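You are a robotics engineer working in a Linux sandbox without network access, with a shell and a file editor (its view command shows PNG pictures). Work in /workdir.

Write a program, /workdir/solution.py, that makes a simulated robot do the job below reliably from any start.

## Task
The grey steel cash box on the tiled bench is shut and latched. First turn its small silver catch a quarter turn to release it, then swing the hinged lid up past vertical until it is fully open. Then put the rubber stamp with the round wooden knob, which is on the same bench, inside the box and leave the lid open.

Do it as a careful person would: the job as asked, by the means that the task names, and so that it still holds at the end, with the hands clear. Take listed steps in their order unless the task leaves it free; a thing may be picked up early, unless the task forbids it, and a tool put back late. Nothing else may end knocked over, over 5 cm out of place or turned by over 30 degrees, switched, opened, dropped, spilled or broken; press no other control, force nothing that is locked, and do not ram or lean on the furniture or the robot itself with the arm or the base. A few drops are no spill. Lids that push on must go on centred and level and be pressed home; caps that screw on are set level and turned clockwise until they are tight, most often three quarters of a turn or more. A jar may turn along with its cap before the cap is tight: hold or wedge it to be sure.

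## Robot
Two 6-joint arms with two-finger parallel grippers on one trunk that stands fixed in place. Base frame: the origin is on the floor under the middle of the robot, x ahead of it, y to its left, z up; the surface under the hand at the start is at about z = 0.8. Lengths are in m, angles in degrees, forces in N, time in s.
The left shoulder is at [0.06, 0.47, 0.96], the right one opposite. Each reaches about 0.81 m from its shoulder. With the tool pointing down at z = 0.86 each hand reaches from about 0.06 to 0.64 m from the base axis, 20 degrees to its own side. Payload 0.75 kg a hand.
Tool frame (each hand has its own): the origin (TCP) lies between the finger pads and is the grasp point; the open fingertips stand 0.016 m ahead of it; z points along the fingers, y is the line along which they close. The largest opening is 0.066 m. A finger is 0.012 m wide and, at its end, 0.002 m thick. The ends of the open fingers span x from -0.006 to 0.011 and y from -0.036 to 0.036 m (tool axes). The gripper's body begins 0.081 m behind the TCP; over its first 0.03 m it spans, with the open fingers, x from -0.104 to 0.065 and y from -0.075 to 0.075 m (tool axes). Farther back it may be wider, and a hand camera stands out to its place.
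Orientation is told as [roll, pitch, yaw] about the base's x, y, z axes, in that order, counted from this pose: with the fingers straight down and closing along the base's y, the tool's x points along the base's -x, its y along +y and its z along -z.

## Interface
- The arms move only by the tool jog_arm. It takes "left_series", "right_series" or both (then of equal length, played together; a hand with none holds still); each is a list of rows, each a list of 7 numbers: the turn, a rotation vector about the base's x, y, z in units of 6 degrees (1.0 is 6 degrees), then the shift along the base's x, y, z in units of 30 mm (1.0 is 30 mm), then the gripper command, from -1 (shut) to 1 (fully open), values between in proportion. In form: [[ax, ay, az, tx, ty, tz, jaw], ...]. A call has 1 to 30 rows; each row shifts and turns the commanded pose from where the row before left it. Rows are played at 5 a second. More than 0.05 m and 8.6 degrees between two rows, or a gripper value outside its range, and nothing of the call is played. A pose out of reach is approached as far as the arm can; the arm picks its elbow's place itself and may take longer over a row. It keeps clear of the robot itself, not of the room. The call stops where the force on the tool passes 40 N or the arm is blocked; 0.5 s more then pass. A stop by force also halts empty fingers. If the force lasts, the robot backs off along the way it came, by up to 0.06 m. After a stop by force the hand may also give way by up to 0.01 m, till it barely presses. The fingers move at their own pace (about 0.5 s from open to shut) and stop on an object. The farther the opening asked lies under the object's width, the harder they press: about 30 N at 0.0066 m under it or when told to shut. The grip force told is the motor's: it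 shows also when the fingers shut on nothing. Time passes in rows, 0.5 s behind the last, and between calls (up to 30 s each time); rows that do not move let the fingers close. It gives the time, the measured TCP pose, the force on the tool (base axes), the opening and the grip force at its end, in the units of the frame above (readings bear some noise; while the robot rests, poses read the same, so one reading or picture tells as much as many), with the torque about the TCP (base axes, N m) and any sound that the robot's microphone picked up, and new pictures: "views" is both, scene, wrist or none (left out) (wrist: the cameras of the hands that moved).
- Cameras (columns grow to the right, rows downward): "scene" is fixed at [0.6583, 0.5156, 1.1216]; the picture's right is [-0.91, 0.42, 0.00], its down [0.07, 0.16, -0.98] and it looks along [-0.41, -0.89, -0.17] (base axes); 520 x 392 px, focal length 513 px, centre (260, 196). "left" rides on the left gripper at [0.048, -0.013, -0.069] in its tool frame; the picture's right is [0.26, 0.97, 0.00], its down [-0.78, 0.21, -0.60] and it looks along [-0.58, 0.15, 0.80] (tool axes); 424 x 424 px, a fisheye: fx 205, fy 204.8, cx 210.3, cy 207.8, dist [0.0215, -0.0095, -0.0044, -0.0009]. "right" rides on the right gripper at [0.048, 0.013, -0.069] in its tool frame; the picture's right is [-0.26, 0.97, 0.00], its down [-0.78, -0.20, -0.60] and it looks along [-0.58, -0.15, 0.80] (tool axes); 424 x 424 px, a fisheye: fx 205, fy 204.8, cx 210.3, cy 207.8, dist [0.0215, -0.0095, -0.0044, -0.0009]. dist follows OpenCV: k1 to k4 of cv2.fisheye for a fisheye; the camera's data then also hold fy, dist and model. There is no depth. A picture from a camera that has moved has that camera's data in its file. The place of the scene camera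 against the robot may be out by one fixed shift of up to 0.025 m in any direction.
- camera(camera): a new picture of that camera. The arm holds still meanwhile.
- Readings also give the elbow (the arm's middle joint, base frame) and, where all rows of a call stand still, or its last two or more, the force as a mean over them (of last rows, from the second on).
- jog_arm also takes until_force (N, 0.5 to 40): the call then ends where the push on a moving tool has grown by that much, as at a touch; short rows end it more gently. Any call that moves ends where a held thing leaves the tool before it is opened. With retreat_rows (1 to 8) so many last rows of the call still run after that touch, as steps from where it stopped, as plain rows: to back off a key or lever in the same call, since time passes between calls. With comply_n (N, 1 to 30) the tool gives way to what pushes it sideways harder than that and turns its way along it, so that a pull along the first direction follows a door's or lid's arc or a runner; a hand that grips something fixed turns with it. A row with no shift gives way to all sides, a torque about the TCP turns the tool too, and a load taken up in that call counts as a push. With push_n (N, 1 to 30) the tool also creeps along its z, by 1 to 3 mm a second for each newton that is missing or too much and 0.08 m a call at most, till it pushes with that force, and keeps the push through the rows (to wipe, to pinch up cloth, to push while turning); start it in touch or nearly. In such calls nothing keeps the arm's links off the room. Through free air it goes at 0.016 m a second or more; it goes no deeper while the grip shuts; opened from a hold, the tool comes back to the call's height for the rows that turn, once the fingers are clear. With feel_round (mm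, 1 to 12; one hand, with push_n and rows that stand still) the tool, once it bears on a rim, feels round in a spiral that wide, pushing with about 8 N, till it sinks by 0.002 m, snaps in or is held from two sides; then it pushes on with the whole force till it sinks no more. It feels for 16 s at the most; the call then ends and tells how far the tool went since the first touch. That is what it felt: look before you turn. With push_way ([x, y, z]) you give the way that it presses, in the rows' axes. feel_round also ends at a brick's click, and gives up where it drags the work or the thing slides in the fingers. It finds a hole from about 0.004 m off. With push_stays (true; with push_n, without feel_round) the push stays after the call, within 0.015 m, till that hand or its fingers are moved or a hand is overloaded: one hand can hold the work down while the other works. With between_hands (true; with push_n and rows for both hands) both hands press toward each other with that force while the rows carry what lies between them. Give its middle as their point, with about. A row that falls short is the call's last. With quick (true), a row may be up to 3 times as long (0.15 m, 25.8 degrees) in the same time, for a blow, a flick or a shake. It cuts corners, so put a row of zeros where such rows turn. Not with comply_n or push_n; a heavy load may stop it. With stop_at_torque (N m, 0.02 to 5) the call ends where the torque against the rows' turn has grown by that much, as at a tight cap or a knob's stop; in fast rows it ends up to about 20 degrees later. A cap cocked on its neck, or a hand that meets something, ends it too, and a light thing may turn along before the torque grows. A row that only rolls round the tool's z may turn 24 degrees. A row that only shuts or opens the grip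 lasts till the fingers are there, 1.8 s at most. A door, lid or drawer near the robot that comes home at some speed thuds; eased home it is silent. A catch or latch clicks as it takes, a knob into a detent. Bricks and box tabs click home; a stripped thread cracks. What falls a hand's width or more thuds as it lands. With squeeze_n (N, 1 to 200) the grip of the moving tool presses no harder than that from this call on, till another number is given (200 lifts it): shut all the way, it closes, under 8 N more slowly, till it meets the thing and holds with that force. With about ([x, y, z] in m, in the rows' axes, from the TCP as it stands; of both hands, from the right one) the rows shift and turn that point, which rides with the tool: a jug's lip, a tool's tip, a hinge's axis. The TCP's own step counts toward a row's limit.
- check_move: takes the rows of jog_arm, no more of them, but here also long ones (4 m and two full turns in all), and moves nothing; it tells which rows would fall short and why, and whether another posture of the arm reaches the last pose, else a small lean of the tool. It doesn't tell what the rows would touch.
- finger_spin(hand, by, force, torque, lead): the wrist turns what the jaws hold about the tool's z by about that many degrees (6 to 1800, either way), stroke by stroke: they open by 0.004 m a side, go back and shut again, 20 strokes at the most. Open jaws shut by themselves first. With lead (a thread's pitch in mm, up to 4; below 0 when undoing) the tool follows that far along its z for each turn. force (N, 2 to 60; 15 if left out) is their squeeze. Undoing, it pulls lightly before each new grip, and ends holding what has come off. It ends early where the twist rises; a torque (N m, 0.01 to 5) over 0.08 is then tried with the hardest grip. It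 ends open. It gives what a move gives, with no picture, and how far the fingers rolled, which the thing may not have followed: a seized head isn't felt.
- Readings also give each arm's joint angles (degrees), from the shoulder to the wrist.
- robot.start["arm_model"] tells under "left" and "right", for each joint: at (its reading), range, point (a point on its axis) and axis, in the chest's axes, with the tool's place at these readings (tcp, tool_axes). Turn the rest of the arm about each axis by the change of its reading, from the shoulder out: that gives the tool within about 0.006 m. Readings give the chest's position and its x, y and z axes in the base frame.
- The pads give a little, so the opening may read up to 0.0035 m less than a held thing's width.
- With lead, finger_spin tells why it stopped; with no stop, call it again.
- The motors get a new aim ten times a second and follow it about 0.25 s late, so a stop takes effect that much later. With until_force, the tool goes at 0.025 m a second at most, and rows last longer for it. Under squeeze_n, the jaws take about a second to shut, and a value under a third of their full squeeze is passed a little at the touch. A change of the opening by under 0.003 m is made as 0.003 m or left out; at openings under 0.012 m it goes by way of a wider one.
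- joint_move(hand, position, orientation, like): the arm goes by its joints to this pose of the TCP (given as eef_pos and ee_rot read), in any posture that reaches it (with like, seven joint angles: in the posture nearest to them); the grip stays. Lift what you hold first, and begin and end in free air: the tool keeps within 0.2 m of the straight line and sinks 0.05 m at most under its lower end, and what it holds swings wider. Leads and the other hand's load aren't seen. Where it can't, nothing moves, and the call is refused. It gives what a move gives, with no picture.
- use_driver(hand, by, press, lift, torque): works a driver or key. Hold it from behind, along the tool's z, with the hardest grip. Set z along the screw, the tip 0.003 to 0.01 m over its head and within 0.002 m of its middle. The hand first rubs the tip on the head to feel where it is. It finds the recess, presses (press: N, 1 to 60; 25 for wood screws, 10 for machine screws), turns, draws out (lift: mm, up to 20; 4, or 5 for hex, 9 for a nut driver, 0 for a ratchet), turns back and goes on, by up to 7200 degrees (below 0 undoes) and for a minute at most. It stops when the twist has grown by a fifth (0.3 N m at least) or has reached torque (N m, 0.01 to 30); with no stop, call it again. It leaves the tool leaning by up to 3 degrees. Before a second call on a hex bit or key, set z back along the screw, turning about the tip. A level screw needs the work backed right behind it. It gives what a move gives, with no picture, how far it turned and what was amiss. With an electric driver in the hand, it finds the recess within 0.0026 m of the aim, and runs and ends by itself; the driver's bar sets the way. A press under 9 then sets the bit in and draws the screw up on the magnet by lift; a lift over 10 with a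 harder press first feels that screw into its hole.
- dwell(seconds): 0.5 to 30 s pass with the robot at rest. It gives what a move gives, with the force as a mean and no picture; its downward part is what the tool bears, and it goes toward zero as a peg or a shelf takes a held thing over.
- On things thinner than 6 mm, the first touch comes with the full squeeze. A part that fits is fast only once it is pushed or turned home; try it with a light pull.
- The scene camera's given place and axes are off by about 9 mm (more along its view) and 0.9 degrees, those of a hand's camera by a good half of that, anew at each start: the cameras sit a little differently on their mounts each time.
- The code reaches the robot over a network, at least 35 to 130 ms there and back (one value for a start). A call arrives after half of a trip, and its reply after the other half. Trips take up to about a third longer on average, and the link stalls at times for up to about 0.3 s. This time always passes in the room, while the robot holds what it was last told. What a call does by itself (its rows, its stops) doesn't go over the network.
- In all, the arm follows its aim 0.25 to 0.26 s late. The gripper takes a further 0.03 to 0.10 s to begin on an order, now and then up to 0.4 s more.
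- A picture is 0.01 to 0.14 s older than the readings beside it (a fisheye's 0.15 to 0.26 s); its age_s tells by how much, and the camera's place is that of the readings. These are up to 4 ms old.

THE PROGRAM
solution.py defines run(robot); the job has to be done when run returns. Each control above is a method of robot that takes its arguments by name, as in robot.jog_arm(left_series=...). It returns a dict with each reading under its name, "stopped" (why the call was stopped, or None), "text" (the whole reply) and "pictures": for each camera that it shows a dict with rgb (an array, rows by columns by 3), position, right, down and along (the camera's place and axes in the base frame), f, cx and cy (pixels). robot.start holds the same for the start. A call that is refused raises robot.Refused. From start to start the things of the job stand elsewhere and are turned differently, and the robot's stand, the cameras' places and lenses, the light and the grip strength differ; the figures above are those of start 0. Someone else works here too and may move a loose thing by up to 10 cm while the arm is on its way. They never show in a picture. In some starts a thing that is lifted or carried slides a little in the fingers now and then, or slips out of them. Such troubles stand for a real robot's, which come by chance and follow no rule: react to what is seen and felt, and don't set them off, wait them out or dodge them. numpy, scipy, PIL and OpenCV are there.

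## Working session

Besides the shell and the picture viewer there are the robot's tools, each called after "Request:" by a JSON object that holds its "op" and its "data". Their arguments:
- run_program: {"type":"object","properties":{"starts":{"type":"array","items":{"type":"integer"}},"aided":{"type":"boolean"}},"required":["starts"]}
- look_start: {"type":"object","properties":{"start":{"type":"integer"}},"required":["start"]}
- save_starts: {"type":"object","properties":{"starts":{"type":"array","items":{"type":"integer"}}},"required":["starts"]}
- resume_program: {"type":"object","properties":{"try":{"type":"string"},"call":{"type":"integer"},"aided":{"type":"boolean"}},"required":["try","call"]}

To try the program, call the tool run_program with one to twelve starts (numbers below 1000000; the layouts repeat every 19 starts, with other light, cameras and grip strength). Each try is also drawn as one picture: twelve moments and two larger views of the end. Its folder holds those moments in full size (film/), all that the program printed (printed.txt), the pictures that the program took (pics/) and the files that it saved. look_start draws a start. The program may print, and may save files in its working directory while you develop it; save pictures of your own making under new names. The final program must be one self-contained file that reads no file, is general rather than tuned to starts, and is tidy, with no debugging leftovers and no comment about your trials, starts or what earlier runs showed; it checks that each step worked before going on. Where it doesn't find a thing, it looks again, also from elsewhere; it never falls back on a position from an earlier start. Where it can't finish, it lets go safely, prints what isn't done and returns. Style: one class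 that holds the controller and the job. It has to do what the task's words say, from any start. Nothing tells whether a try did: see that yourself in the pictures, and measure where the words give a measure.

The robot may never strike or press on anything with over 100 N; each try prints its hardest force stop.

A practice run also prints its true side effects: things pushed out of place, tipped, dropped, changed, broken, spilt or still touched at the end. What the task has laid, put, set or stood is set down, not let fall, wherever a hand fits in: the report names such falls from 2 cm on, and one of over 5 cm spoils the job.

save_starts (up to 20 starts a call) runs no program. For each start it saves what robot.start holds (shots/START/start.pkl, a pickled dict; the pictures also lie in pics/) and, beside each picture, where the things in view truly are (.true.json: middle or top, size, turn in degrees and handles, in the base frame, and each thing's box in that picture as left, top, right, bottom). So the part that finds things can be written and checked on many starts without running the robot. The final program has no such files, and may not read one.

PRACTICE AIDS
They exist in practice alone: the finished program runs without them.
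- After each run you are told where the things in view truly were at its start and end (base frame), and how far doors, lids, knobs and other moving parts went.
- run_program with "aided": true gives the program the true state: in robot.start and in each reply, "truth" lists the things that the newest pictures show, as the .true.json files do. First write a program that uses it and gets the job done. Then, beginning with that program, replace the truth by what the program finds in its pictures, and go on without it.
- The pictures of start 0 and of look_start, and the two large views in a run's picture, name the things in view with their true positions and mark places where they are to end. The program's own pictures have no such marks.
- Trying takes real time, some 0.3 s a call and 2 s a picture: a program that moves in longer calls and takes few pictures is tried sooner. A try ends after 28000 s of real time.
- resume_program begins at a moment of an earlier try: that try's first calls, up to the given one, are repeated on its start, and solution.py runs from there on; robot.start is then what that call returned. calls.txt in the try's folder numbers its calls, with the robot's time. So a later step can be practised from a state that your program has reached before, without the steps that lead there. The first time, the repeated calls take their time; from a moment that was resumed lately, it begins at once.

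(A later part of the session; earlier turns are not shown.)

Request:
{"op": "run_program", "data": {"starts": [408,409,410,411,412,413,414,415,416,417]}}

```text
start 408: the program ran to its end; ended at 284 s after 134 calls; force stops 1, the hardest at 40 N; side effects: none; picture: runs/039_start408/film.png
truly, at the start (base frame, m): cash box catch middle [0.45, -0.001, 0.873], turned to -0.0 degrees (shut 0.0, open 90.0); cash box lid middle [0.526, 0.06, 0.865], turned to -0.0 degrees (shut 0.0, open 100.0); rubber stamp middle [0.384, -0.242, 0.839], turned -81.0 degrees; cash box middle [0.523, 0.06, 0.834], turned 178.0 degrees; ink pad middle [0.46, 0.25, 0.808], turned -90.0 degrees
truly, at the end (base frame, m): cash box catch middle [0.449, 0.012, 0.873], turned to 90.0 degrees (shut 0.0, open 90.0); cash box lid middle [0.626, 0.064, 0.94], turned to 100.0 degrees (shut 0.0, open 100.0); rubber stamp middle [0.529, 0.062, 0.841], turned 157.0 degrees; cash box middle [0.528, 0.066, 0.834], turned 179.0 degrees; ink pad middle [0.46, 0.25, 0.808], turned -90.0 degrees
truly, parts that move: cash box catch turns from 0 (shut) to 90 (open) degrees: -0 at the start, -0 to 90 on the way, 90 at the end; cash box lid turns from 0 (shut) to 100 (open) degrees: -0 at the start, -0 to 100 on the way, 100 at the end; scale needle turns from -60 (shut) to 410 (open) degrees: -0 at the start, -0 to -0 on the way, -0 at the end; dial scale cradle slides from -2 (shut) to 16 (open) mm: -0 at the start, -0 to -0 on the way, -0 at the end; zero screw turns from -150 (shut) to 150 (open) degrees: 0 at the start, 0 to 0 on the way, 0 at the end

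start 409: the program ran to its end; ended at 216 s after 100 calls; force stops 0; side effects: none; picture: runs/039_start409/film.png
truly, at the start (base frame, m): cash box catch middle [0.383, 0.099, 0.873], turned to -0.0 degrees (shut 0.0, open 90.0); cash box lid middle [0.459, 0.037, 0.865], turned to -0.0 degrees (shut 0.0, open 100.0); rubber stamp middle [0.344, -0.166, 0.839], turned 144.0 degrees; cash box middle [0.458, 0.04, 0.834], turned 100.0 degrees; ink pad middle [0.41, 0.35, 0.808], turned -90.0 degrees
truly, at the end (base frame, m): cash box catch middle [0.39, 0.104, 0.873], turned to 90.0 degrees (shut 0.0, open 90.0); cash box lid middle [0.48, -0.057, 0.94], turned to 100.0 degrees (shut 0.0, open 100.0); rubber stamp middle [0.416, 0.026, 0.841], turned 26.0 degrees; cash box middle [0.461, 0.039, 0.834], turned 101.0 degrees; ink pad middle [0.41, 0.35, 0.808], turned -90.0 degrees
truly, parts that move: cash box catch turns from 0 (shut) to 90 (open) degrees: -0 at the start, -0 to 90 on the way, 90 at the end; cash box lid turns from 0 (shut) to 100 (open) degrees: -0 at the start, -0 to 100 on the way, 100 at the end; scale needle turns from -60 (shut) to 410 (open) degrees: -0 at the start, -0 to -0 on the way, -0 at the end

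start 410: the program ran to its end; ended at 240 s after 105 calls; force stops 0; side effects: none; picture: runs/039_start410/film.png
truly, at the start (base frame, m): cash box catch middle [0.483, -0.052, 0.873], turned to -0.0 degrees (shut 0.0, open 90.0); cash box lid middle [0.499, 0.044, 0.865], turned to -0.0 degrees (shut 0.0, open 100.0); rubber stamp middle [0.475, -0.382, 0.839], turned -153.0 degrees; cash box middle [0.496, 0.042, 0.834], turned -141.0 degrees; ink pad middle [0.46, 0.25, 0.808], turned -90.0 degrees
truly, at the end (base frame, m): cash box catch middle [0.473, -0.053, 0.873], turned to 90.0 degrees (shut 0.0, open 90.0); cash box lid middle [0.565, 0.106, 0.94], turned to 100.0 degrees (shut 0.0, open 100.0); rubber stamp middle [0.467, 0.047, 0.841], turned 149.0 degrees; cash box middle [0.493, 0.04, 0.834], turned -138.0 degrees; ink pad middle [0.46, 0.25, 0.808], turned -90.0 degrees
truly, parts that move: cash box catch turns from 0 (shut) to 90 (open) degrees: -0 at the start, -0 to 90 on the way, 90 at the end; cash box lid turns from 0 (shut) to 100 (open) degrees: -0 at the start, -0 to 100 on the way, 100 at the end; scale needle turns from -60 (shut) to 410 (open) degrees: -0 at the start, -0 to -0 on the way, -0 at the end; dial scale cradle slides from -2 (shut) to 16 (open) mm: -0 at the start, -0 to -0 on the way, -0 at the end; zero screw turns from -150 (shut) to 150 (open) degrees: 0 at the start, 0 to 0 on the way, 0 at the end

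start 411: the program ran to its end; ended at 212 s after 101 calls; force stops 0; side effects: none; picture: runs/039_start411/film.png
truly, at the start (base frame, m): cash box catch middle [0.317, -0.08, 0.873], turned to -0.0 degrees (shut 0.0, open 90.0); cash box lid middle [0.397, -0.025, 0.865], turned to -0.0 degrees (shut 0.0, open 100.0); rubber stamp middle [0.408, -0.318, 0.839], turned 140.0 degrees; cash box middle [0.394, -0.024, 0.834], turned 173.0 degrees; ink pad middle [0.46, 0.3, 0.808], turned -90.0 degrees
truly, at the end (base frame, m): cash box catch middle [0.301, -0.149, 0.873], turned to 90.0 degrees (shut 0.0, open 90.0); cash box lid middle [0.482, -0.116, 0.94], turned to 100.0 degrees (shut 0.0, open 100.0); rubber stamp middle [0.391, -0.102, 0.841], turned -145.0 degrees; cash box middle [0.385, -0.103, 0.834], turned 173.0 degrees; ink pad middle [0.46, 0.3, 0.808], turned -90.0 degrees
truly, parts that move: cash box catch turns from 0 (shut) to 90 (open) degrees: -0 at the start, -0 to 90 on the way, 90 at the end; cash box lid turns from 0 (shut) to 100 (open) degrees: -0 at the start, -0 to 100 on the way, 100 at the end

start 412: the program ran to its end; ended at 172 s after 85 calls; force stops 0; side effects: none; picture: runs/039_start412/film.png
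truly, at the start (base frame, m): cash box catch middle [0.449, -0.075, 0.873], turned to -0.0 degrees (shut 0.0, open 90.0); cash box lid middle [0.415, 0.017, 0.865], turned to -0.0 degrees (shut 0.0, open 100.0); rubber stamp middle [0.589, -0.242, 0.839], turned -1.0 degrees; cash box middle [0.414, 0.013, 0.834], turned -110.0 degrees; ink pad middle [0.46, 0.3, 0.808], turned -90.0 degrees
truly, at the end (base frame, m): cash box catch middle [0.441, -0.073, 0.873], turned to 90.0 degrees (shut 0.0, open 90.0); cash box lid middle [0.445, 0.111, 0.94], turned to 100.0 degrees (shut 0.0, open 100.0); rubber stamp middle [0.416, 0.023, 0.841], turned 14.0 degrees; cash box middle [0.413, 0.019, 0.834], turned -109.0 degrees; ink pad middle [0.46, 0.3, 0.808], turned -90.0 degrees
truly, parts that move: cash box catch turns from 0 (shut) to 90 (open) degrees: -0 at the start, -0 to 90 on the way, 90 at the end; cash box lid turns from 0 (shut) to 100 (open) degrees: -0 at the start, -0 to 100 on the way, 100 at the end

start 413: the program ran to its end; ended at 246 s after 113 calls; force stops 0; side effects: none; picture: runs/039_start413/film.png
truly, at the start (base frame, m): cash box catch middle [0.387, 0.138, 0.873], turned to -0.0 degrees (shut 0.0, open 90.0); cash box lid middle [0.456, 0.069, 0.865], turned to -0.0 degrees (shut 0.0, open 100.0); rubber stamp middle [0.364, -0.126, 0.839], turned 25.0 degrees; cash box middle [0.456, 0.072, 0.834], turned 94.0 degrees; ink pad middle [0.41, 0.3, 0.808], turned -90.0 degrees
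truly, at the end (base frame, m): cash box catch middle [0.396, 0.142, 0.873], turned to 90.0 degrees (shut 0.0, open 90.0); cash box lid middle [0.464, -0.029, 0.94], turned to 100.0 degrees (shut 0.0, open 100.0); rubber stamp middle [0.411, 0.063, 0.841], turned -110.0 degrees; cash box middle [0.457, 0.068, 0.834], turned 94.0 degrees; ink pad middle [0.41, 0.3, 0.808], turned -90.0 degrees
truly, parts that move: cash box catch turns from 0 (shut) to 90 (open) degrees: -0 at the start, -0 to 90 on the way, 90 at the end; cash box lid turns from 0 (shut) to 100 (open) degrees: -0 at the start, -0 to 100 on the way, 100 at the end; scale needle turns from -60 (shut) to 410 (open) degrees: -0 at the start, -0 to -0 on the way, -0 at the end

start 414: the program ran to its end; ended at 279 s after 137 calls; force stops 0; side effects: none; picture: runs/039_start414/film.png
truly, at the start (base frame, m): cash box catch middle [0.27, -0.032, 0.873], turned to -0.0 degrees (shut 0.0, open 90.0); cash box lid middle [0.359, -0.073, 0.865], turned to -0.0 degrees (shut 0.0, open 100.0); rubber stamp middle [0.33, -0.235, 0.839], turned 5.0 degrees; cash box middle [0.357, -0.069, 0.834], turned 115.0 degrees; ink pad middle [0.41, 0.25, 0.808], turned -90.0 degrees
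truly, at the end (base frame, m): cash box catch middle [0.275, -0.018, 0.873], turned to 90.0 degrees (shut 0.0, open 90.0); cash box lid middle [0.401, -0.152, 0.94], turned to 100.0 degrees (shut 0.0, open 100.0); rubber stamp middle [0.355, -0.071, 0.841], turned -7.0 degrees; cash box middle [0.359, -0.064, 0.834], turned 115.0 degrees; ink pad middle [0.41, 0.25, 0.808], turned -90.0 degrees
truly, parts that move: cash box catch turns from 0 (shut) to 90 (open) degrees: -0 at the start, -0 to 90 on the way, 90 at the end; cash box lid turns from 0 (shut) to 100 (open) degrees: -0 at the start, -0 to 100 on the way, 100 at the end

start 415: the program ran to its end; ended at 196 s after 91 calls; force stops 0; side effects: none; picture: runs/039_start415/film.png
truly, at the start (base frame, m): cash box catch middle [0.405, 0.002, 0.873], turned to -0.0 degrees (shut 0.0, open 90.0); cash box lid middle [0.42, 0.098, 0.865], turned to -0.0 degrees (shut 0.0, open 100.0); rubber stamp middle [0.48, -0.122, 0.839], turned 50.0 degrees; cash box middle [0.417, 0.096, 0.834], turned -140.0 degrees; ink pad middle [0.46, 0.3, 0.808], turned -90.0 degrees
truly, at the end (base frame, m): cash box catch middle [0.398, 0.005, 0.873], turned to 90.0 degrees (shut 0.0, open 90.0); cash box lid middle [0.486, 0.166, 0.94], turned to 100.0 degrees (shut 0.0, open 100.0); rubber stamp middle [0.38, 0.1, 0.841], turned -25.0 degrees; cash box middle [0.415, 0.099, 0.834], turned -136.0 degrees; ink pad middle [0.46, 0.3, 0.808], turned -90.0 degrees
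truly, parts that move: cash box catch turns from 0 (shut) to 90 (open) degrees: -0 at the start, -0 to 90 on the way, 90 at the end; cash box lid turns from 0 (shut) to 100 (open) degrees: -0 at the start, -0 to 100 on the way, 100 at the end

start 416: the program ran to its end; ended at 270 s after 126 calls; force stops 0; side effects: none; picture: runs/039_start416/film.png
truly, at the start (base frame, m): cash box catch middle [0.449, 0.04, 0.873], turned to -0.0 degrees (shut 0.0, open 90.0); cash box lid middle [0.543, 0.066, 0.865], turned to -0.0 degrees (shut 0.0, open 100.0); rubber stamp middle [0.494, -0.233, 0.839], turned -25.0 degrees; cash box middle [0.539, 0.068, 0.834], turned 155.0 degrees; ink pad middle [0.46, 0.35, 0.808], turned -90.0 degrees
truly, at the end (base frame, m): cash box catch middle [0.448, 0.047, 0.873], turned to 90.0 degrees (shut 0.0, open 90.0); cash box lid middle [0.631, 0.027, 0.94], turned to 100.0 degrees (shut 0.0, open 100.0); rubber stamp middle [0.537, 0.098, 0.841], turned -160.0 degrees; cash box middle [0.541, 0.067, 0.834], turned 156.0 degrees; ink pad middle [0.46, 0.35, 0.808], turned -90.0 degrees
truly, parts that move: cash box catch turns from 0 (shut) to 90 (open) degrees: -0 at the start, -0 to 90 on the way, 90 at the end; cash box lid turns from 0 (shut) to 100 (open) degrees: -0 at the start, -0 to 100 on the way, 100 at the end; scale needle turns from -60 (shut) to 410 (open) degrees: -0 at the start, -0 to -0 on the way, -0 at the end; zero screw turns from -150 (shut) to 150 (open) degrees: 0 at the start, 0 to 0 on the way, 0 at the end; dial scale cradle slides from -2 (shut) to 16 (open) mm: -0 at the start, -0 to -0 on the way, -0 at the end

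start 417: the program ran to its end; ended at 277 s after 131 calls; force stops 0; side effects: none; picture: runs/039_start417/film.png
truly, at the start (base frame, m): cash box catch middle [0.443, 0.013, 0.873], turned to -0.0 degrees (shut 0.0, open 90.0); cash box lid middle [0.504, 0.088, 0.865], turned to -0.0 degrees (shut 0.0, open 100.0); rubber stamp middle [0.312, -0.251, 0.839], turned -13.0 degrees; cash box middle [0.501, 0.088, 0.834], turned -170.0 degrees; ink pad middle [0.41, 0.3, 0.808], turned -90.0 degrees
truly, at the end (base frame, m): cash box catch middle [0.436, 0.016, 0.873], turned to 90.0 degrees (shut 0.0, open 90.0); cash box lid middle [0.597, 0.106, 0.94], turned to 100.0 degrees (shut 0.0, open 100.0); rubber stamp middle [0.481, 0.108, 0.841], turned -147.0 degrees; cash box middle [0.501, 0.086, 0.834], turned -169.0 degrees; ink pad middle [0.41, 0.3, 0.808], turned -90.0 degrees
truly, parts that move: cash box catch turns from 0 (shut) to 90 (open) degrees: -0 at the start, -0 to 90 on the way, 90 at the end; cash box lid turns from 0 (shut) to 100 (open) degrees: -0 at the start, -0 to 100 on the way, 100 at the end; scale needle turns from -60 (shut) to 410 (open) degrees: -0 at the start, -0 to -0 on the way, -0 at the end; dial scale cradle slides from -2 (shut) to 16 (open) mm: -0 at the start, -0 to -0 on the way, -0 at the end; zero screw turns from -150 (shut) to 150 (open) degrees: 0 at the start, 0 to 0 on the way, 0 at the end
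```

```bash
cd /workdir && md5sum solution.py dev/final_v3.py && wc -l solution.py && ls runs | tail -5
```

```text
5aadde657a97284c794073b8d61d93b6  solution.py
5aadde657a97284c794073b8d61d93b6  dev/final_v3.py
1474 solution.py
039_start413
039_start414
039_start415
039_start416
039_start417
```

Request:
{"op": "run_program", "data": {"starts": [418,419,420,421,422,423,424,425,426]}}

```text
start 418: the program ran to its end; ended at 207 s after 96 calls; force stops 1, the hardest at 40 N; side effects: none; picture: runs/040_start418/film.png
truly, at the start (base frame, m): cash box catch middle [0.388, -0.03, 0.873], turned to -0.0 degrees (shut 0.0, open 90.0); cash box lid middle [0.479, 0.007, 0.865], turned to -0.0 degrees (shut 0.0, open 100.0); rubber stamp middle [0.407, -0.314, 0.839], turned 43.0 degrees; cash box middle [0.475, 0.008, 0.834], turned 161.0 degrees; ink pad middle [0.46, 0.25, 0.808], turned -90.0 degrees
truly, at the end (base frame, m): cash box catch middle [0.387, -0.018, 0.873], turned to 90.0 degrees (shut 0.0, open 90.0); cash box lid middle [0.571, -0.022, 0.94], turned to 100.0 degrees (shut 0.0, open 100.0); rubber stamp middle [0.464, -0.033, 0.841], turned 86.0 degrees; cash box middle [0.479, 0.01, 0.834], turned 161.0 degrees; ink pad middle [0.46, 0.25, 0.808], turned -90.0 degrees
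truly, parts that move: cash box catch turns from 0 (shut) to 90 (open) degrees: -0 at the start, -0 to 90 on the way, 90 at the end; cash box lid turns from 0 (shut) to 100 (open) degrees: -0 at the start, -0 to 100 on the way, 100 at the end; dial scale cradle slides from -2 (shut) to 16 (open) mm: -0 at the start, -0 to -0 on the way, -0 at the end; zero screw turns from -150 (shut) to 150 (open) degrees: 0 at the start, 0 to 0 on the way, 0 at the end

start 419: the program ran to its end; ended at 211 s after 98 calls; force stops 0; side effects: none; picture: runs/040_start419/film.png
truly, at the start (base frame, m): cash box catch middle [0.311, 0.018, 0.873], turned to -0.0 degrees (shut 0.0, open 90.0); cash box lid middle [0.374, -0.056, 0.865], turned to -0.0 degrees (shut 0.0, open 100.0); rubber stamp middle [0.298, -0.258, 0.839], turned 90.0 degrees; cash box middle [0.374, -0.053, 0.834], turned 90.0 degrees; ink pad middle [0.41, 0.3, 0.808], turned -90.0 degrees
truly, at the end (base frame, m): cash box catch middle [0.32, 0.021, 0.873], turned to 90.0 degrees (shut 0.0, open 90.0); cash box lid middle [0.377, -0.154, 0.94], turned to 100.0 degrees (shut 0.0, open 100.0); rubber stamp middle [0.376, -0.059, 0.841], turned -45.0 degrees; cash box middle [0.376, -0.056, 0.834], turned 90.0 degrees; ink pad middle [0.41, 0.3, 0.808], turned -90.0 degrees
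truly, parts that move: cash box catch turns from 0 (shut) to 90 (open) degrees: -0 at the start, -0 to 90 on the way, 90 at the end; cash box lid turns from 0 (shut) to 100 (open) degrees: -0 at the start, -0 to 100 on the way, 100 at the end

start 420: the program ran to its end; ended at 247 s after 134 calls; force stops 0; side effects: none; picture: runs/040_start420/film.png
truly, at the start (base frame, m): cash box catch middle [0.45, -0.067, 0.873], turned to -0.0 degrees (shut 0.0, open 90.0); cash box lid middle [0.468, 0.029, 0.865], turned to -0.0 degrees (shut 0.0, open 100.0); rubber stamp middle [0.419, -0.227, 0.839], turned -154.0 degrees; cash box middle [0.465, 0.027, 0.834], turned -142.0 degrees; ink pad middle [0.46, 0.3, 0.808], turned -90.0 degrees
truly, at the end (base frame, m): cash box catch middle [0.406, -0.137, 0.873], turned to 89.2 degrees (shut 0.0, open 90.0); cash box lid middle [0.503, 0.02, 0.94], turned to 100.0 degrees (shut 0.0, open 100.0); rubber stamp middle [0.416, -0.055, 0.841], turned 100.0 degrees; cash box middle [0.429, -0.044, 0.834], turned -139.0 degrees; ink pad middle [0.46, 0.3, 0.808], turned -90.0 degrees
truly, parts that move: cash box catch turns from 0 (shut) to 90 (open) degrees: -0 at the start, -0 to 90 on the way, 89.2 at the end; cash box lid turns from 0 (shut) to 100 (open) degrees: -0 at the start, -0 to 100 on the way, 100 at the end; scale needle turns from -60 (shut) to 410 (open) degrees: -0 at the start, -0 to -0 on the way, -0 at the end

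start 421: the program ran to its end; ended at 194 s after 93 calls; force stops 0; side effects: none; picture: runs/040_start421/film.png
truly, at the start (base frame, m): cash box catch middle [0.456, 0.0, 0.873], turned to -0.0 degrees (shut 0.0, open 90.0); cash box lid middle [0.526, 0.068, 0.865], turned to -0.0 degrees (shut 0.0, open 100.0); rubber stamp middle [0.385, -0.108, 0.839], turned -39.0 degrees; cash box middle [0.523, 0.068, 0.834], turned -177.0 degrees; ink pad middle [0.41, 0.3, 0.808], turned -90.0 degrees
truly, at the end (base frame, m): cash box catch middle [0.444, 0.006, 0.873], turned to 89.8 degrees (shut 0.0, open 90.0); cash box lid middle [0.616, 0.072, 0.94], turned to 100.0 degrees (shut 0.0, open 100.0); rubber stamp middle [0.518, 0.048, 0.841], turned -53.0 degrees; cash box middle [0.518, 0.067, 0.834], turned -177.0 degrees; ink pad middle [0.41, 0.3, 0.808], turned -90.0 degrees
truly, parts that move: cash box catch turns from 0 (shut) to 90 (open) degrees: -0 at the start, -0 to 90 on the way, 89.8 at the end; cash box lid turns from 0 (shut) to 100 (open) degrees: -0 at the start, -0 to 100 on the way, 100 at the end; scale needle turns from -60 (shut) to 410 (open) degrees: -0 at the start, -0 to -0 on the way, -0 at the end; dial scale cradle slides from -2 (shut) to 16 (open) mm: -0 at the start, -0 to -0 on the way, -0 at the end; zero screw turns from -150 (shut) to 150 (open) degrees: 0 at the start, 0 to 0 on the way, 0 at the end

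start 422: the program ran to its end; ended at 246 s after 108 calls; force stops 0; side effects: none; picture: runs/040_start422/film.png
truly, at the start (base frame, m): cash box catch middle [0.481, -0.005, 0.873], turned to -0.0 degrees (shut 0.0, open 90.0); cash box lid middle [0.434, 0.08, 0.865], turned to -0.0 degrees (shut 0.0, open 100.0); rubber stamp middle [0.405, -0.255, 0.839], turned -166.0 degrees; cash box middle [0.434, 0.077, 0.834], turned -102.0 degrees; ink pad middle [0.46, 0.35, 0.808], turned -90.0 degrees
truly, at the end (base frame, m): cash box catch middle [0.433, 0.065, 0.873], turned to 87.1 degrees (shut 0.0, open 90.0); cash box lid middle [0.404, 0.247, 0.94], turned to 100.0 degrees (shut 0.0, open 100.0); rubber stamp middle [0.356, 0.132, 0.841], turned -36.0 degrees; cash box middle [0.389, 0.15, 0.834], turned -99.0 degrees; ink pad middle [0.46, 0.35, 0.808], turned -90.0 degrees
truly, parts that move: cash box catch turns from 0 (shut) to 90 (open) degrees: -0 at the start, -0 to 90 on the way, 87.1 at the end; cash box lid turns from 0 (shut) to 100 (open) degrees: -0 at the start, -0 to 100 on the way, 100 at the end

start 423: the program ran to its end; ended at 218 s after 99 calls; force stops 0; side effects: none; picture: runs/040_start423/film.png
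truly, at the start (base frame, m): cash box catch middle [0.528, 0.037, 0.873], turned to -0.0 degrees (shut 0.0, open 90.0); cash box lid middle [0.47, 0.115, 0.865], turned to -0.0 degrees (shut 0.0, open 100.0); rubber stamp middle [0.414, -0.281, 0.839], turned -58.0 degrees; cash box middle [0.47, 0.111, 0.834], turned -94.0 degrees; ink pad middle [0.41, 0.3, 0.808], turned -90.0 degrees
truly, at the end (base frame, m): cash box catch middle [0.521, 0.032, 0.873], turned to 89.8 degrees (shut 0.0, open 90.0); cash box lid middle [0.476, 0.21, 0.94], turned to 100.0 degrees (shut 0.0, open 100.0); rubber stamp middle [0.447, 0.094, 0.841], turned 63.0 degrees; cash box middle [0.47, 0.113, 0.834], turned -94.0 degrees; ink pad middle [0.41, 0.3, 0.808], turned -90.0 degrees
truly, parts that move: cash box catch turns from 0 (shut) to 90 (open) degrees: -0 at the start, -0 to 90 on the way, 89.8 at the end; cash box lid turns from 0 (shut) to 100 (open) degrees: -0 at the start, -0 to 100 on the way, 100 at the end; zero screw turns from -150 (shut) to 150 (open) degrees: 0 at the start, 0 to 0 on the way, 0 at the end; dial scale cradle slides from -2 (shut) to 16 (open) mm: -0 at the start, -0 to -0 on the way, -0 at the end; scale needle turns from -60 (shut) to 410 (open) degrees: -0 at the start, -0 to -0 on the way, -0 at the end

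start 424: the program ran to its end; ended at 255 s after 124 calls; force stops 0; side effects: none; picture: runs/040_start424/film.png
truly, at the start (base frame, m): cash box catch middle [0.436, 0.057, 0.873], turned to -0.0 degrees (shut 0.0, open 90.0); cash box lid middle [0.517, 0.111, 0.865], turned to -0.0 degrees (shut 0.0, open 100.0); rubber stamp middle [0.463, -0.145, 0.839], turned -103.0 degrees; cash box middle [0.514, 0.112, 0.834], turned 172.0 degrees; ink pad middle [0.41, 0.35, 0.808], turned -90.0 degrees
truly, at the end (base frame, m): cash box catch middle [0.432, 0.062, 0.873], turned to 90.0 degrees (shut 0.0, open 90.0); cash box lid middle [0.61, 0.108, 0.94], turned to 100.0 degrees (shut 0.0, open 100.0); rubber stamp middle [0.5, 0.137, 0.841], turned 121.0 degrees; cash box middle [0.513, 0.114, 0.834], turned 177.0 degrees; ink pad middle [0.41, 0.35, 0.808], turned -90.0 degrees
truly, parts that move: cash box catch turns from 0 (shut) to 90 (open) degrees: -0 at the start, -0 to 90 on the way, 90 at the end; cash box lid turns from 0 (shut) to 100 (open) degrees: -0 at the start, -0 to 100 on the way, 100 at the end; scale needle turns from -60 (shut) to 410 (open) degrees: -0 at the start, -0 to -0 on the way, -0 at the end; dial scale cradle slides from -2 (shut) to 16 (open) mm: -0 at the start, -0 to -0 on the way, -0 at the end; zero screw turns from -150 (shut) to 150 (open) degrees: 0 at the start, 0 to 0 on the way, 0 at the end

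start 425: the program ran to its end; ended at 246 s after 137 calls; force stops 0; side effects: none; picture: runs/040_start425/film.png
truly, at the start (base frame, m): cash box catch middle [0.401, -0.17, 0.873], turned to -0.0 degrees (shut 0.0, open 90.0); cash box lid middle [0.369, -0.077, 0.865], turned to -0.0 degrees (shut 0.0, open 100.0); rubber stamp middle [0.426, -0.316, 0.839], turned 135.0 degrees; cash box middle [0.368, -0.081, 0.834], turned -112.0 degrees; ink pad middle [0.41, 0.25, 0.808], turned -90.0 degrees
truly, at the end (base frame, m): cash box catch middle [0.4, -0.168, 0.873], turned to 90.0 degrees (shut 0.0, open 90.0); cash box lid middle [0.402, 0.016, 0.94], turned to 100.0 degrees (shut 0.0, open 100.0); rubber stamp middle [0.37, -0.074, 0.841], turned -107.0 degrees; cash box middle [0.371, -0.076, 0.834], turned -108.0 degrees; ink pad middle [0.41, 0.25, 0.808], turned -90.0 degrees
truly, parts that move: cash box catch turns from 0 (shut) to 90 (open) degrees: -0 at the start, -0 to 90 on the way, 90 at the end; cash box lid turns from 0 (shut) to 100 (open) degrees: -0 at the start, -0 to 100 on the way, 100 at the end

start 426: the program ran to its end; ended at 191 s after 98 calls; force stops 0; side effects: none; picture: runs/040_start426/film.png
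truly, at the start (base frame, m): cash box catch middle [0.384, -0.069, 0.873], turned to -0.0 degrees (shut 0.0, open 90.0); cash box lid middle [0.34, 0.018, 0.865], turned to -0.0 degrees (shut 0.0, open 100.0); rubber stamp middle [0.445, -0.375, 0.839], turned 70.0 degrees; cash box middle [0.339, 0.015, 0.834], turned -104.0 degrees; ink pad middle [0.41, 0.25, 0.808], turned -90.0 degrees
truly, at the end (base frame, m): cash box catch middle [0.416, -0.019, 0.873], turned to 90.0 degrees (shut 0.0, open 90.0); cash box lid middle [0.391, 0.164, 0.94], turned to 100.0 degrees (shut 0.0, open 100.0); rubber stamp middle [0.349, 0.054, 0.841], turned 115.0 degrees; cash box middle [0.374, 0.067, 0.834], turned -100.0 degrees; ink pad middle [0.41, 0.25, 0.808], turned -90.0 degrees
truly, parts that move: cash box catch turns from 0 (shut) to 90 (open) degrees: -0 at the start, -0 to 90 on the way, 90 at the end; cash box lid turns from 0 (shut) to 100 (open) degrees: -0 at the start, -0 to 100 on the way, 100 at the end; scale needle turns from -60 (shut) to 410 (open) degrees: -0 at the start, -0 to -0 on the way, -0 at the end
```

View /workdir/runs/040_start422/film.png

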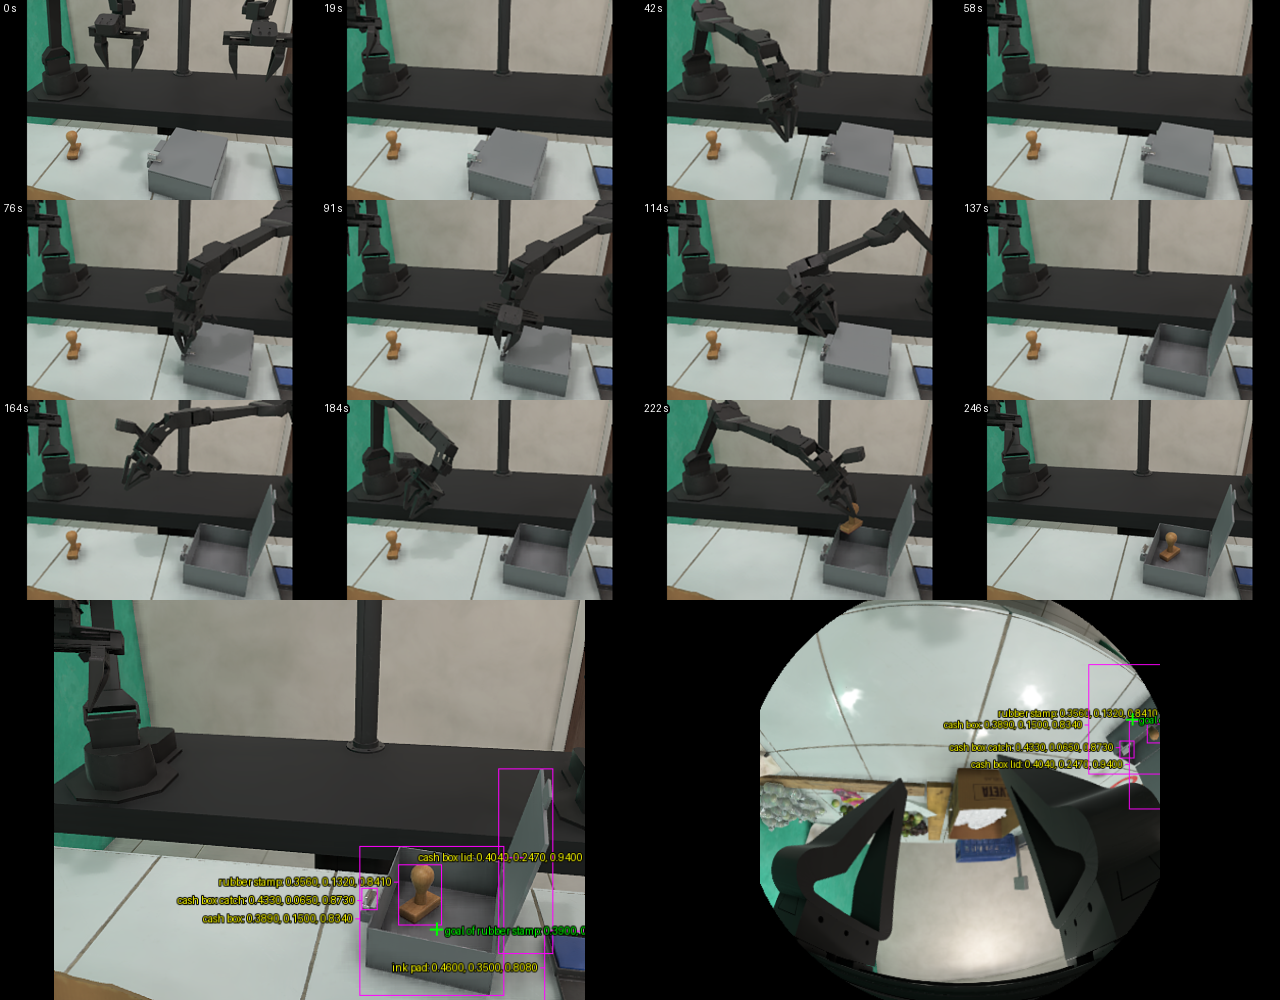

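View /workdir/runs/040_start420/film.png

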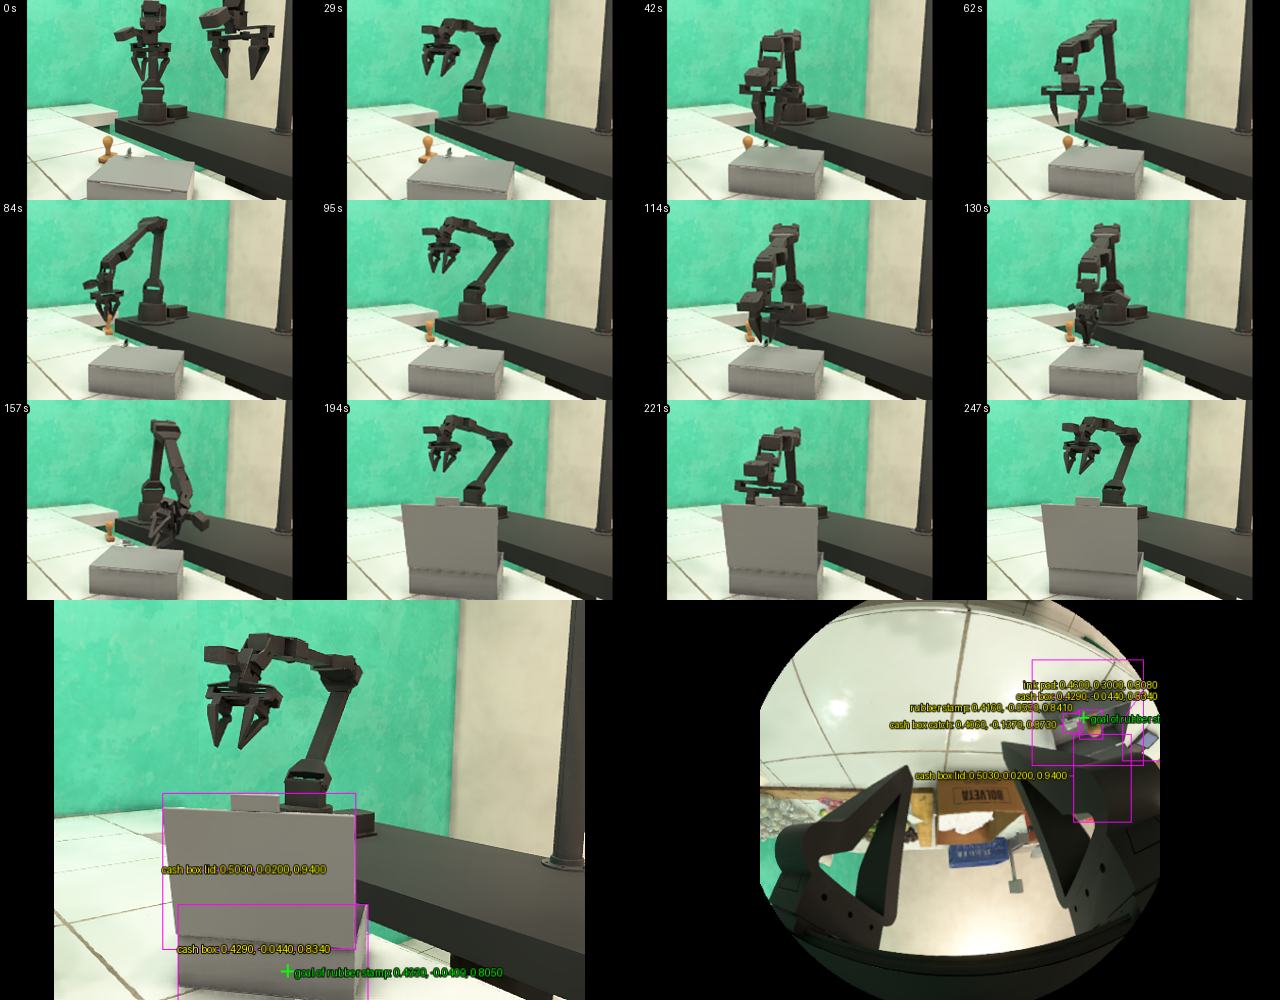

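```bash
cd /workdir && for s in 418 419 420 421 422 423 424 425 426; do echo "== $s"; cat runs/040_start$s/printed.txt; done; ls runs/040_start422; grep -n -i "force\|stop\|slip\|thud\|left the" runs/040_start418/calls.txt | head
```

```text
== 418
== 419
== 420
== 421
== 422
== 423
== 424
== 425
== 426
calls.txt
film
film.png
pics
printed.txt
solution.py
```

View /workdir/runs/040_start426/film.png

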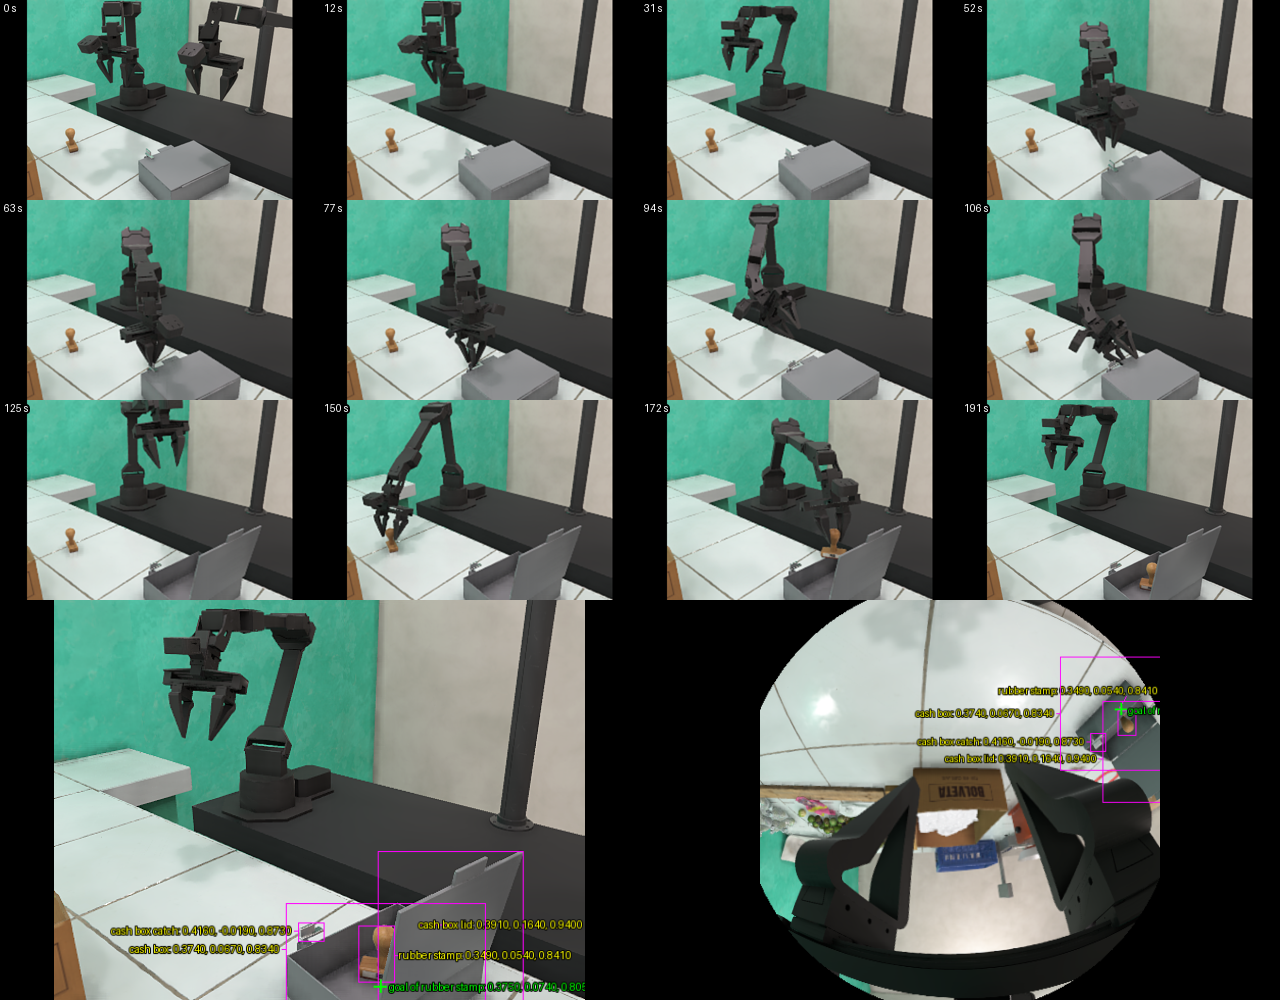

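```bash
cd /workdir && cut -c1-170 runs/040_start418/calls.txt | sed -n 1,100p; md5sum solution.py dev/final_v3.py runs/040_start418/solution.py; grep -n "open(\|np.load\|pickle\|imwrite\|truth" solution.py | head
```

```text
1 1.8 s jog_arm
2 2.6 s jog_arm
3 4.3 s jog_arm
4 5.2 s jog_arm
5 11.8 s jog_arm
6 14.2 s jog_arm
7 15.1 s jog_arm
8 19.9 s jog_arm
9 24.2 s jog_arm
10 25.1 s jog_arm
11 30.5 s jog_arm
12 37.2 s jog_arm
13 40.2 s jog_arm
14 41.5 s jog_arm
15 42.4 s jog_arm
16 43.5 s jog_arm
17 44.4 s jog_arm
18 45.8 s jog_arm
19 46.6 s jog_arm
20 48.0 s jog_arm
21 48.9 s jog_arm
22 50.3 s jog_arm
23 51.3 s jog_arm
24 52.4 s jog_arm
25 53.4 s jog_arm
26 54.5 s jog_arm
27 56.1 s jog_arm
28 58.8 s jog_arm
29 62.0 s jog_arm
30 64.6 s jog_arm
31 67.9 s jog_arm
32 71.6 s jog_arm
33 73.3 s jog_arm
34 75.0 s jog_arm
35 76.2 s jog_arm
36 77.9 s jog_arm
37 78.8 s jog_arm
38 83.9 s jog_arm
39 85.1 s jog_arm
40 86.0 s jog_arm
41 87.2 s jog_arm
42 88.1 s jog_arm
43 89.5 s jog_arm
44 90.3 s jog_arm
45 91.7 s jog_arm
46 92.6 s jog_arm
47 94.0 s jog_arm
48 94.9 s jog_arm
49 96.3 s jog_arm
50 97.2 s jog_arm
51 98.5 s jog_arm
52 99.6 s jog_arm
53 102.7 s jog_arm
54 103.5 s jog_arm
55 110.6 s jog_arm
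56 113.5 s jog_arm
57 115.1 s jog_arm
58 116.2 s jog_arm
59 122.9 s jog_arm
60 124.4 s jog_arm
61 125.9 s jog_arm
62 131.4 s jog_arm
63 132.8 s jog_arm
64 133.7 s jog_arm
65 141.8 s jog_arm
66 145.7 s jog_arm
67 146.7 s jog_arm
68 147.7 s jog_arm
69 149.2 s jog_arm
70 150.3 s jog_arm
71 151.1 s jog_arm
72 152.6 s jog_arm
73 153.4 s jog_arm
74 154.9 s jog_arm
75 155.7 s jog_arm
76 157.6 s jog_arm
77 159.2 s jog_arm
78 160.9 s jog_arm
79 161.8 s jog_arm
80 168.4 s jog_arm
81 169.8 s jog_arm
82 170.9 s jog_arm
83 171.8 s jog_arm
84 174.5 s jog_arm
85 175.4 s jog_arm
86 177.6 s jog_arm
87 179.5 s jog_arm
88 180.7 s jog_arm
89 181.8 s jog_arm
90 183.5 s jog_arm
91 185.5 s jog_arm
92 192.2 s jog_arm
93 194.9 s jog_arm
94 200.3 s jog_arm
95 201.2 s jog_arm
96 207.2 s jog_arm
5aadde657a97284c794073b8d61d93b6  solution.py
5aadde657a97284c794073b8d61d93b6  dev/final_v3.py
5aadde657a97284c794073b8d61d93b6  runs/040_start418/solution.py
```

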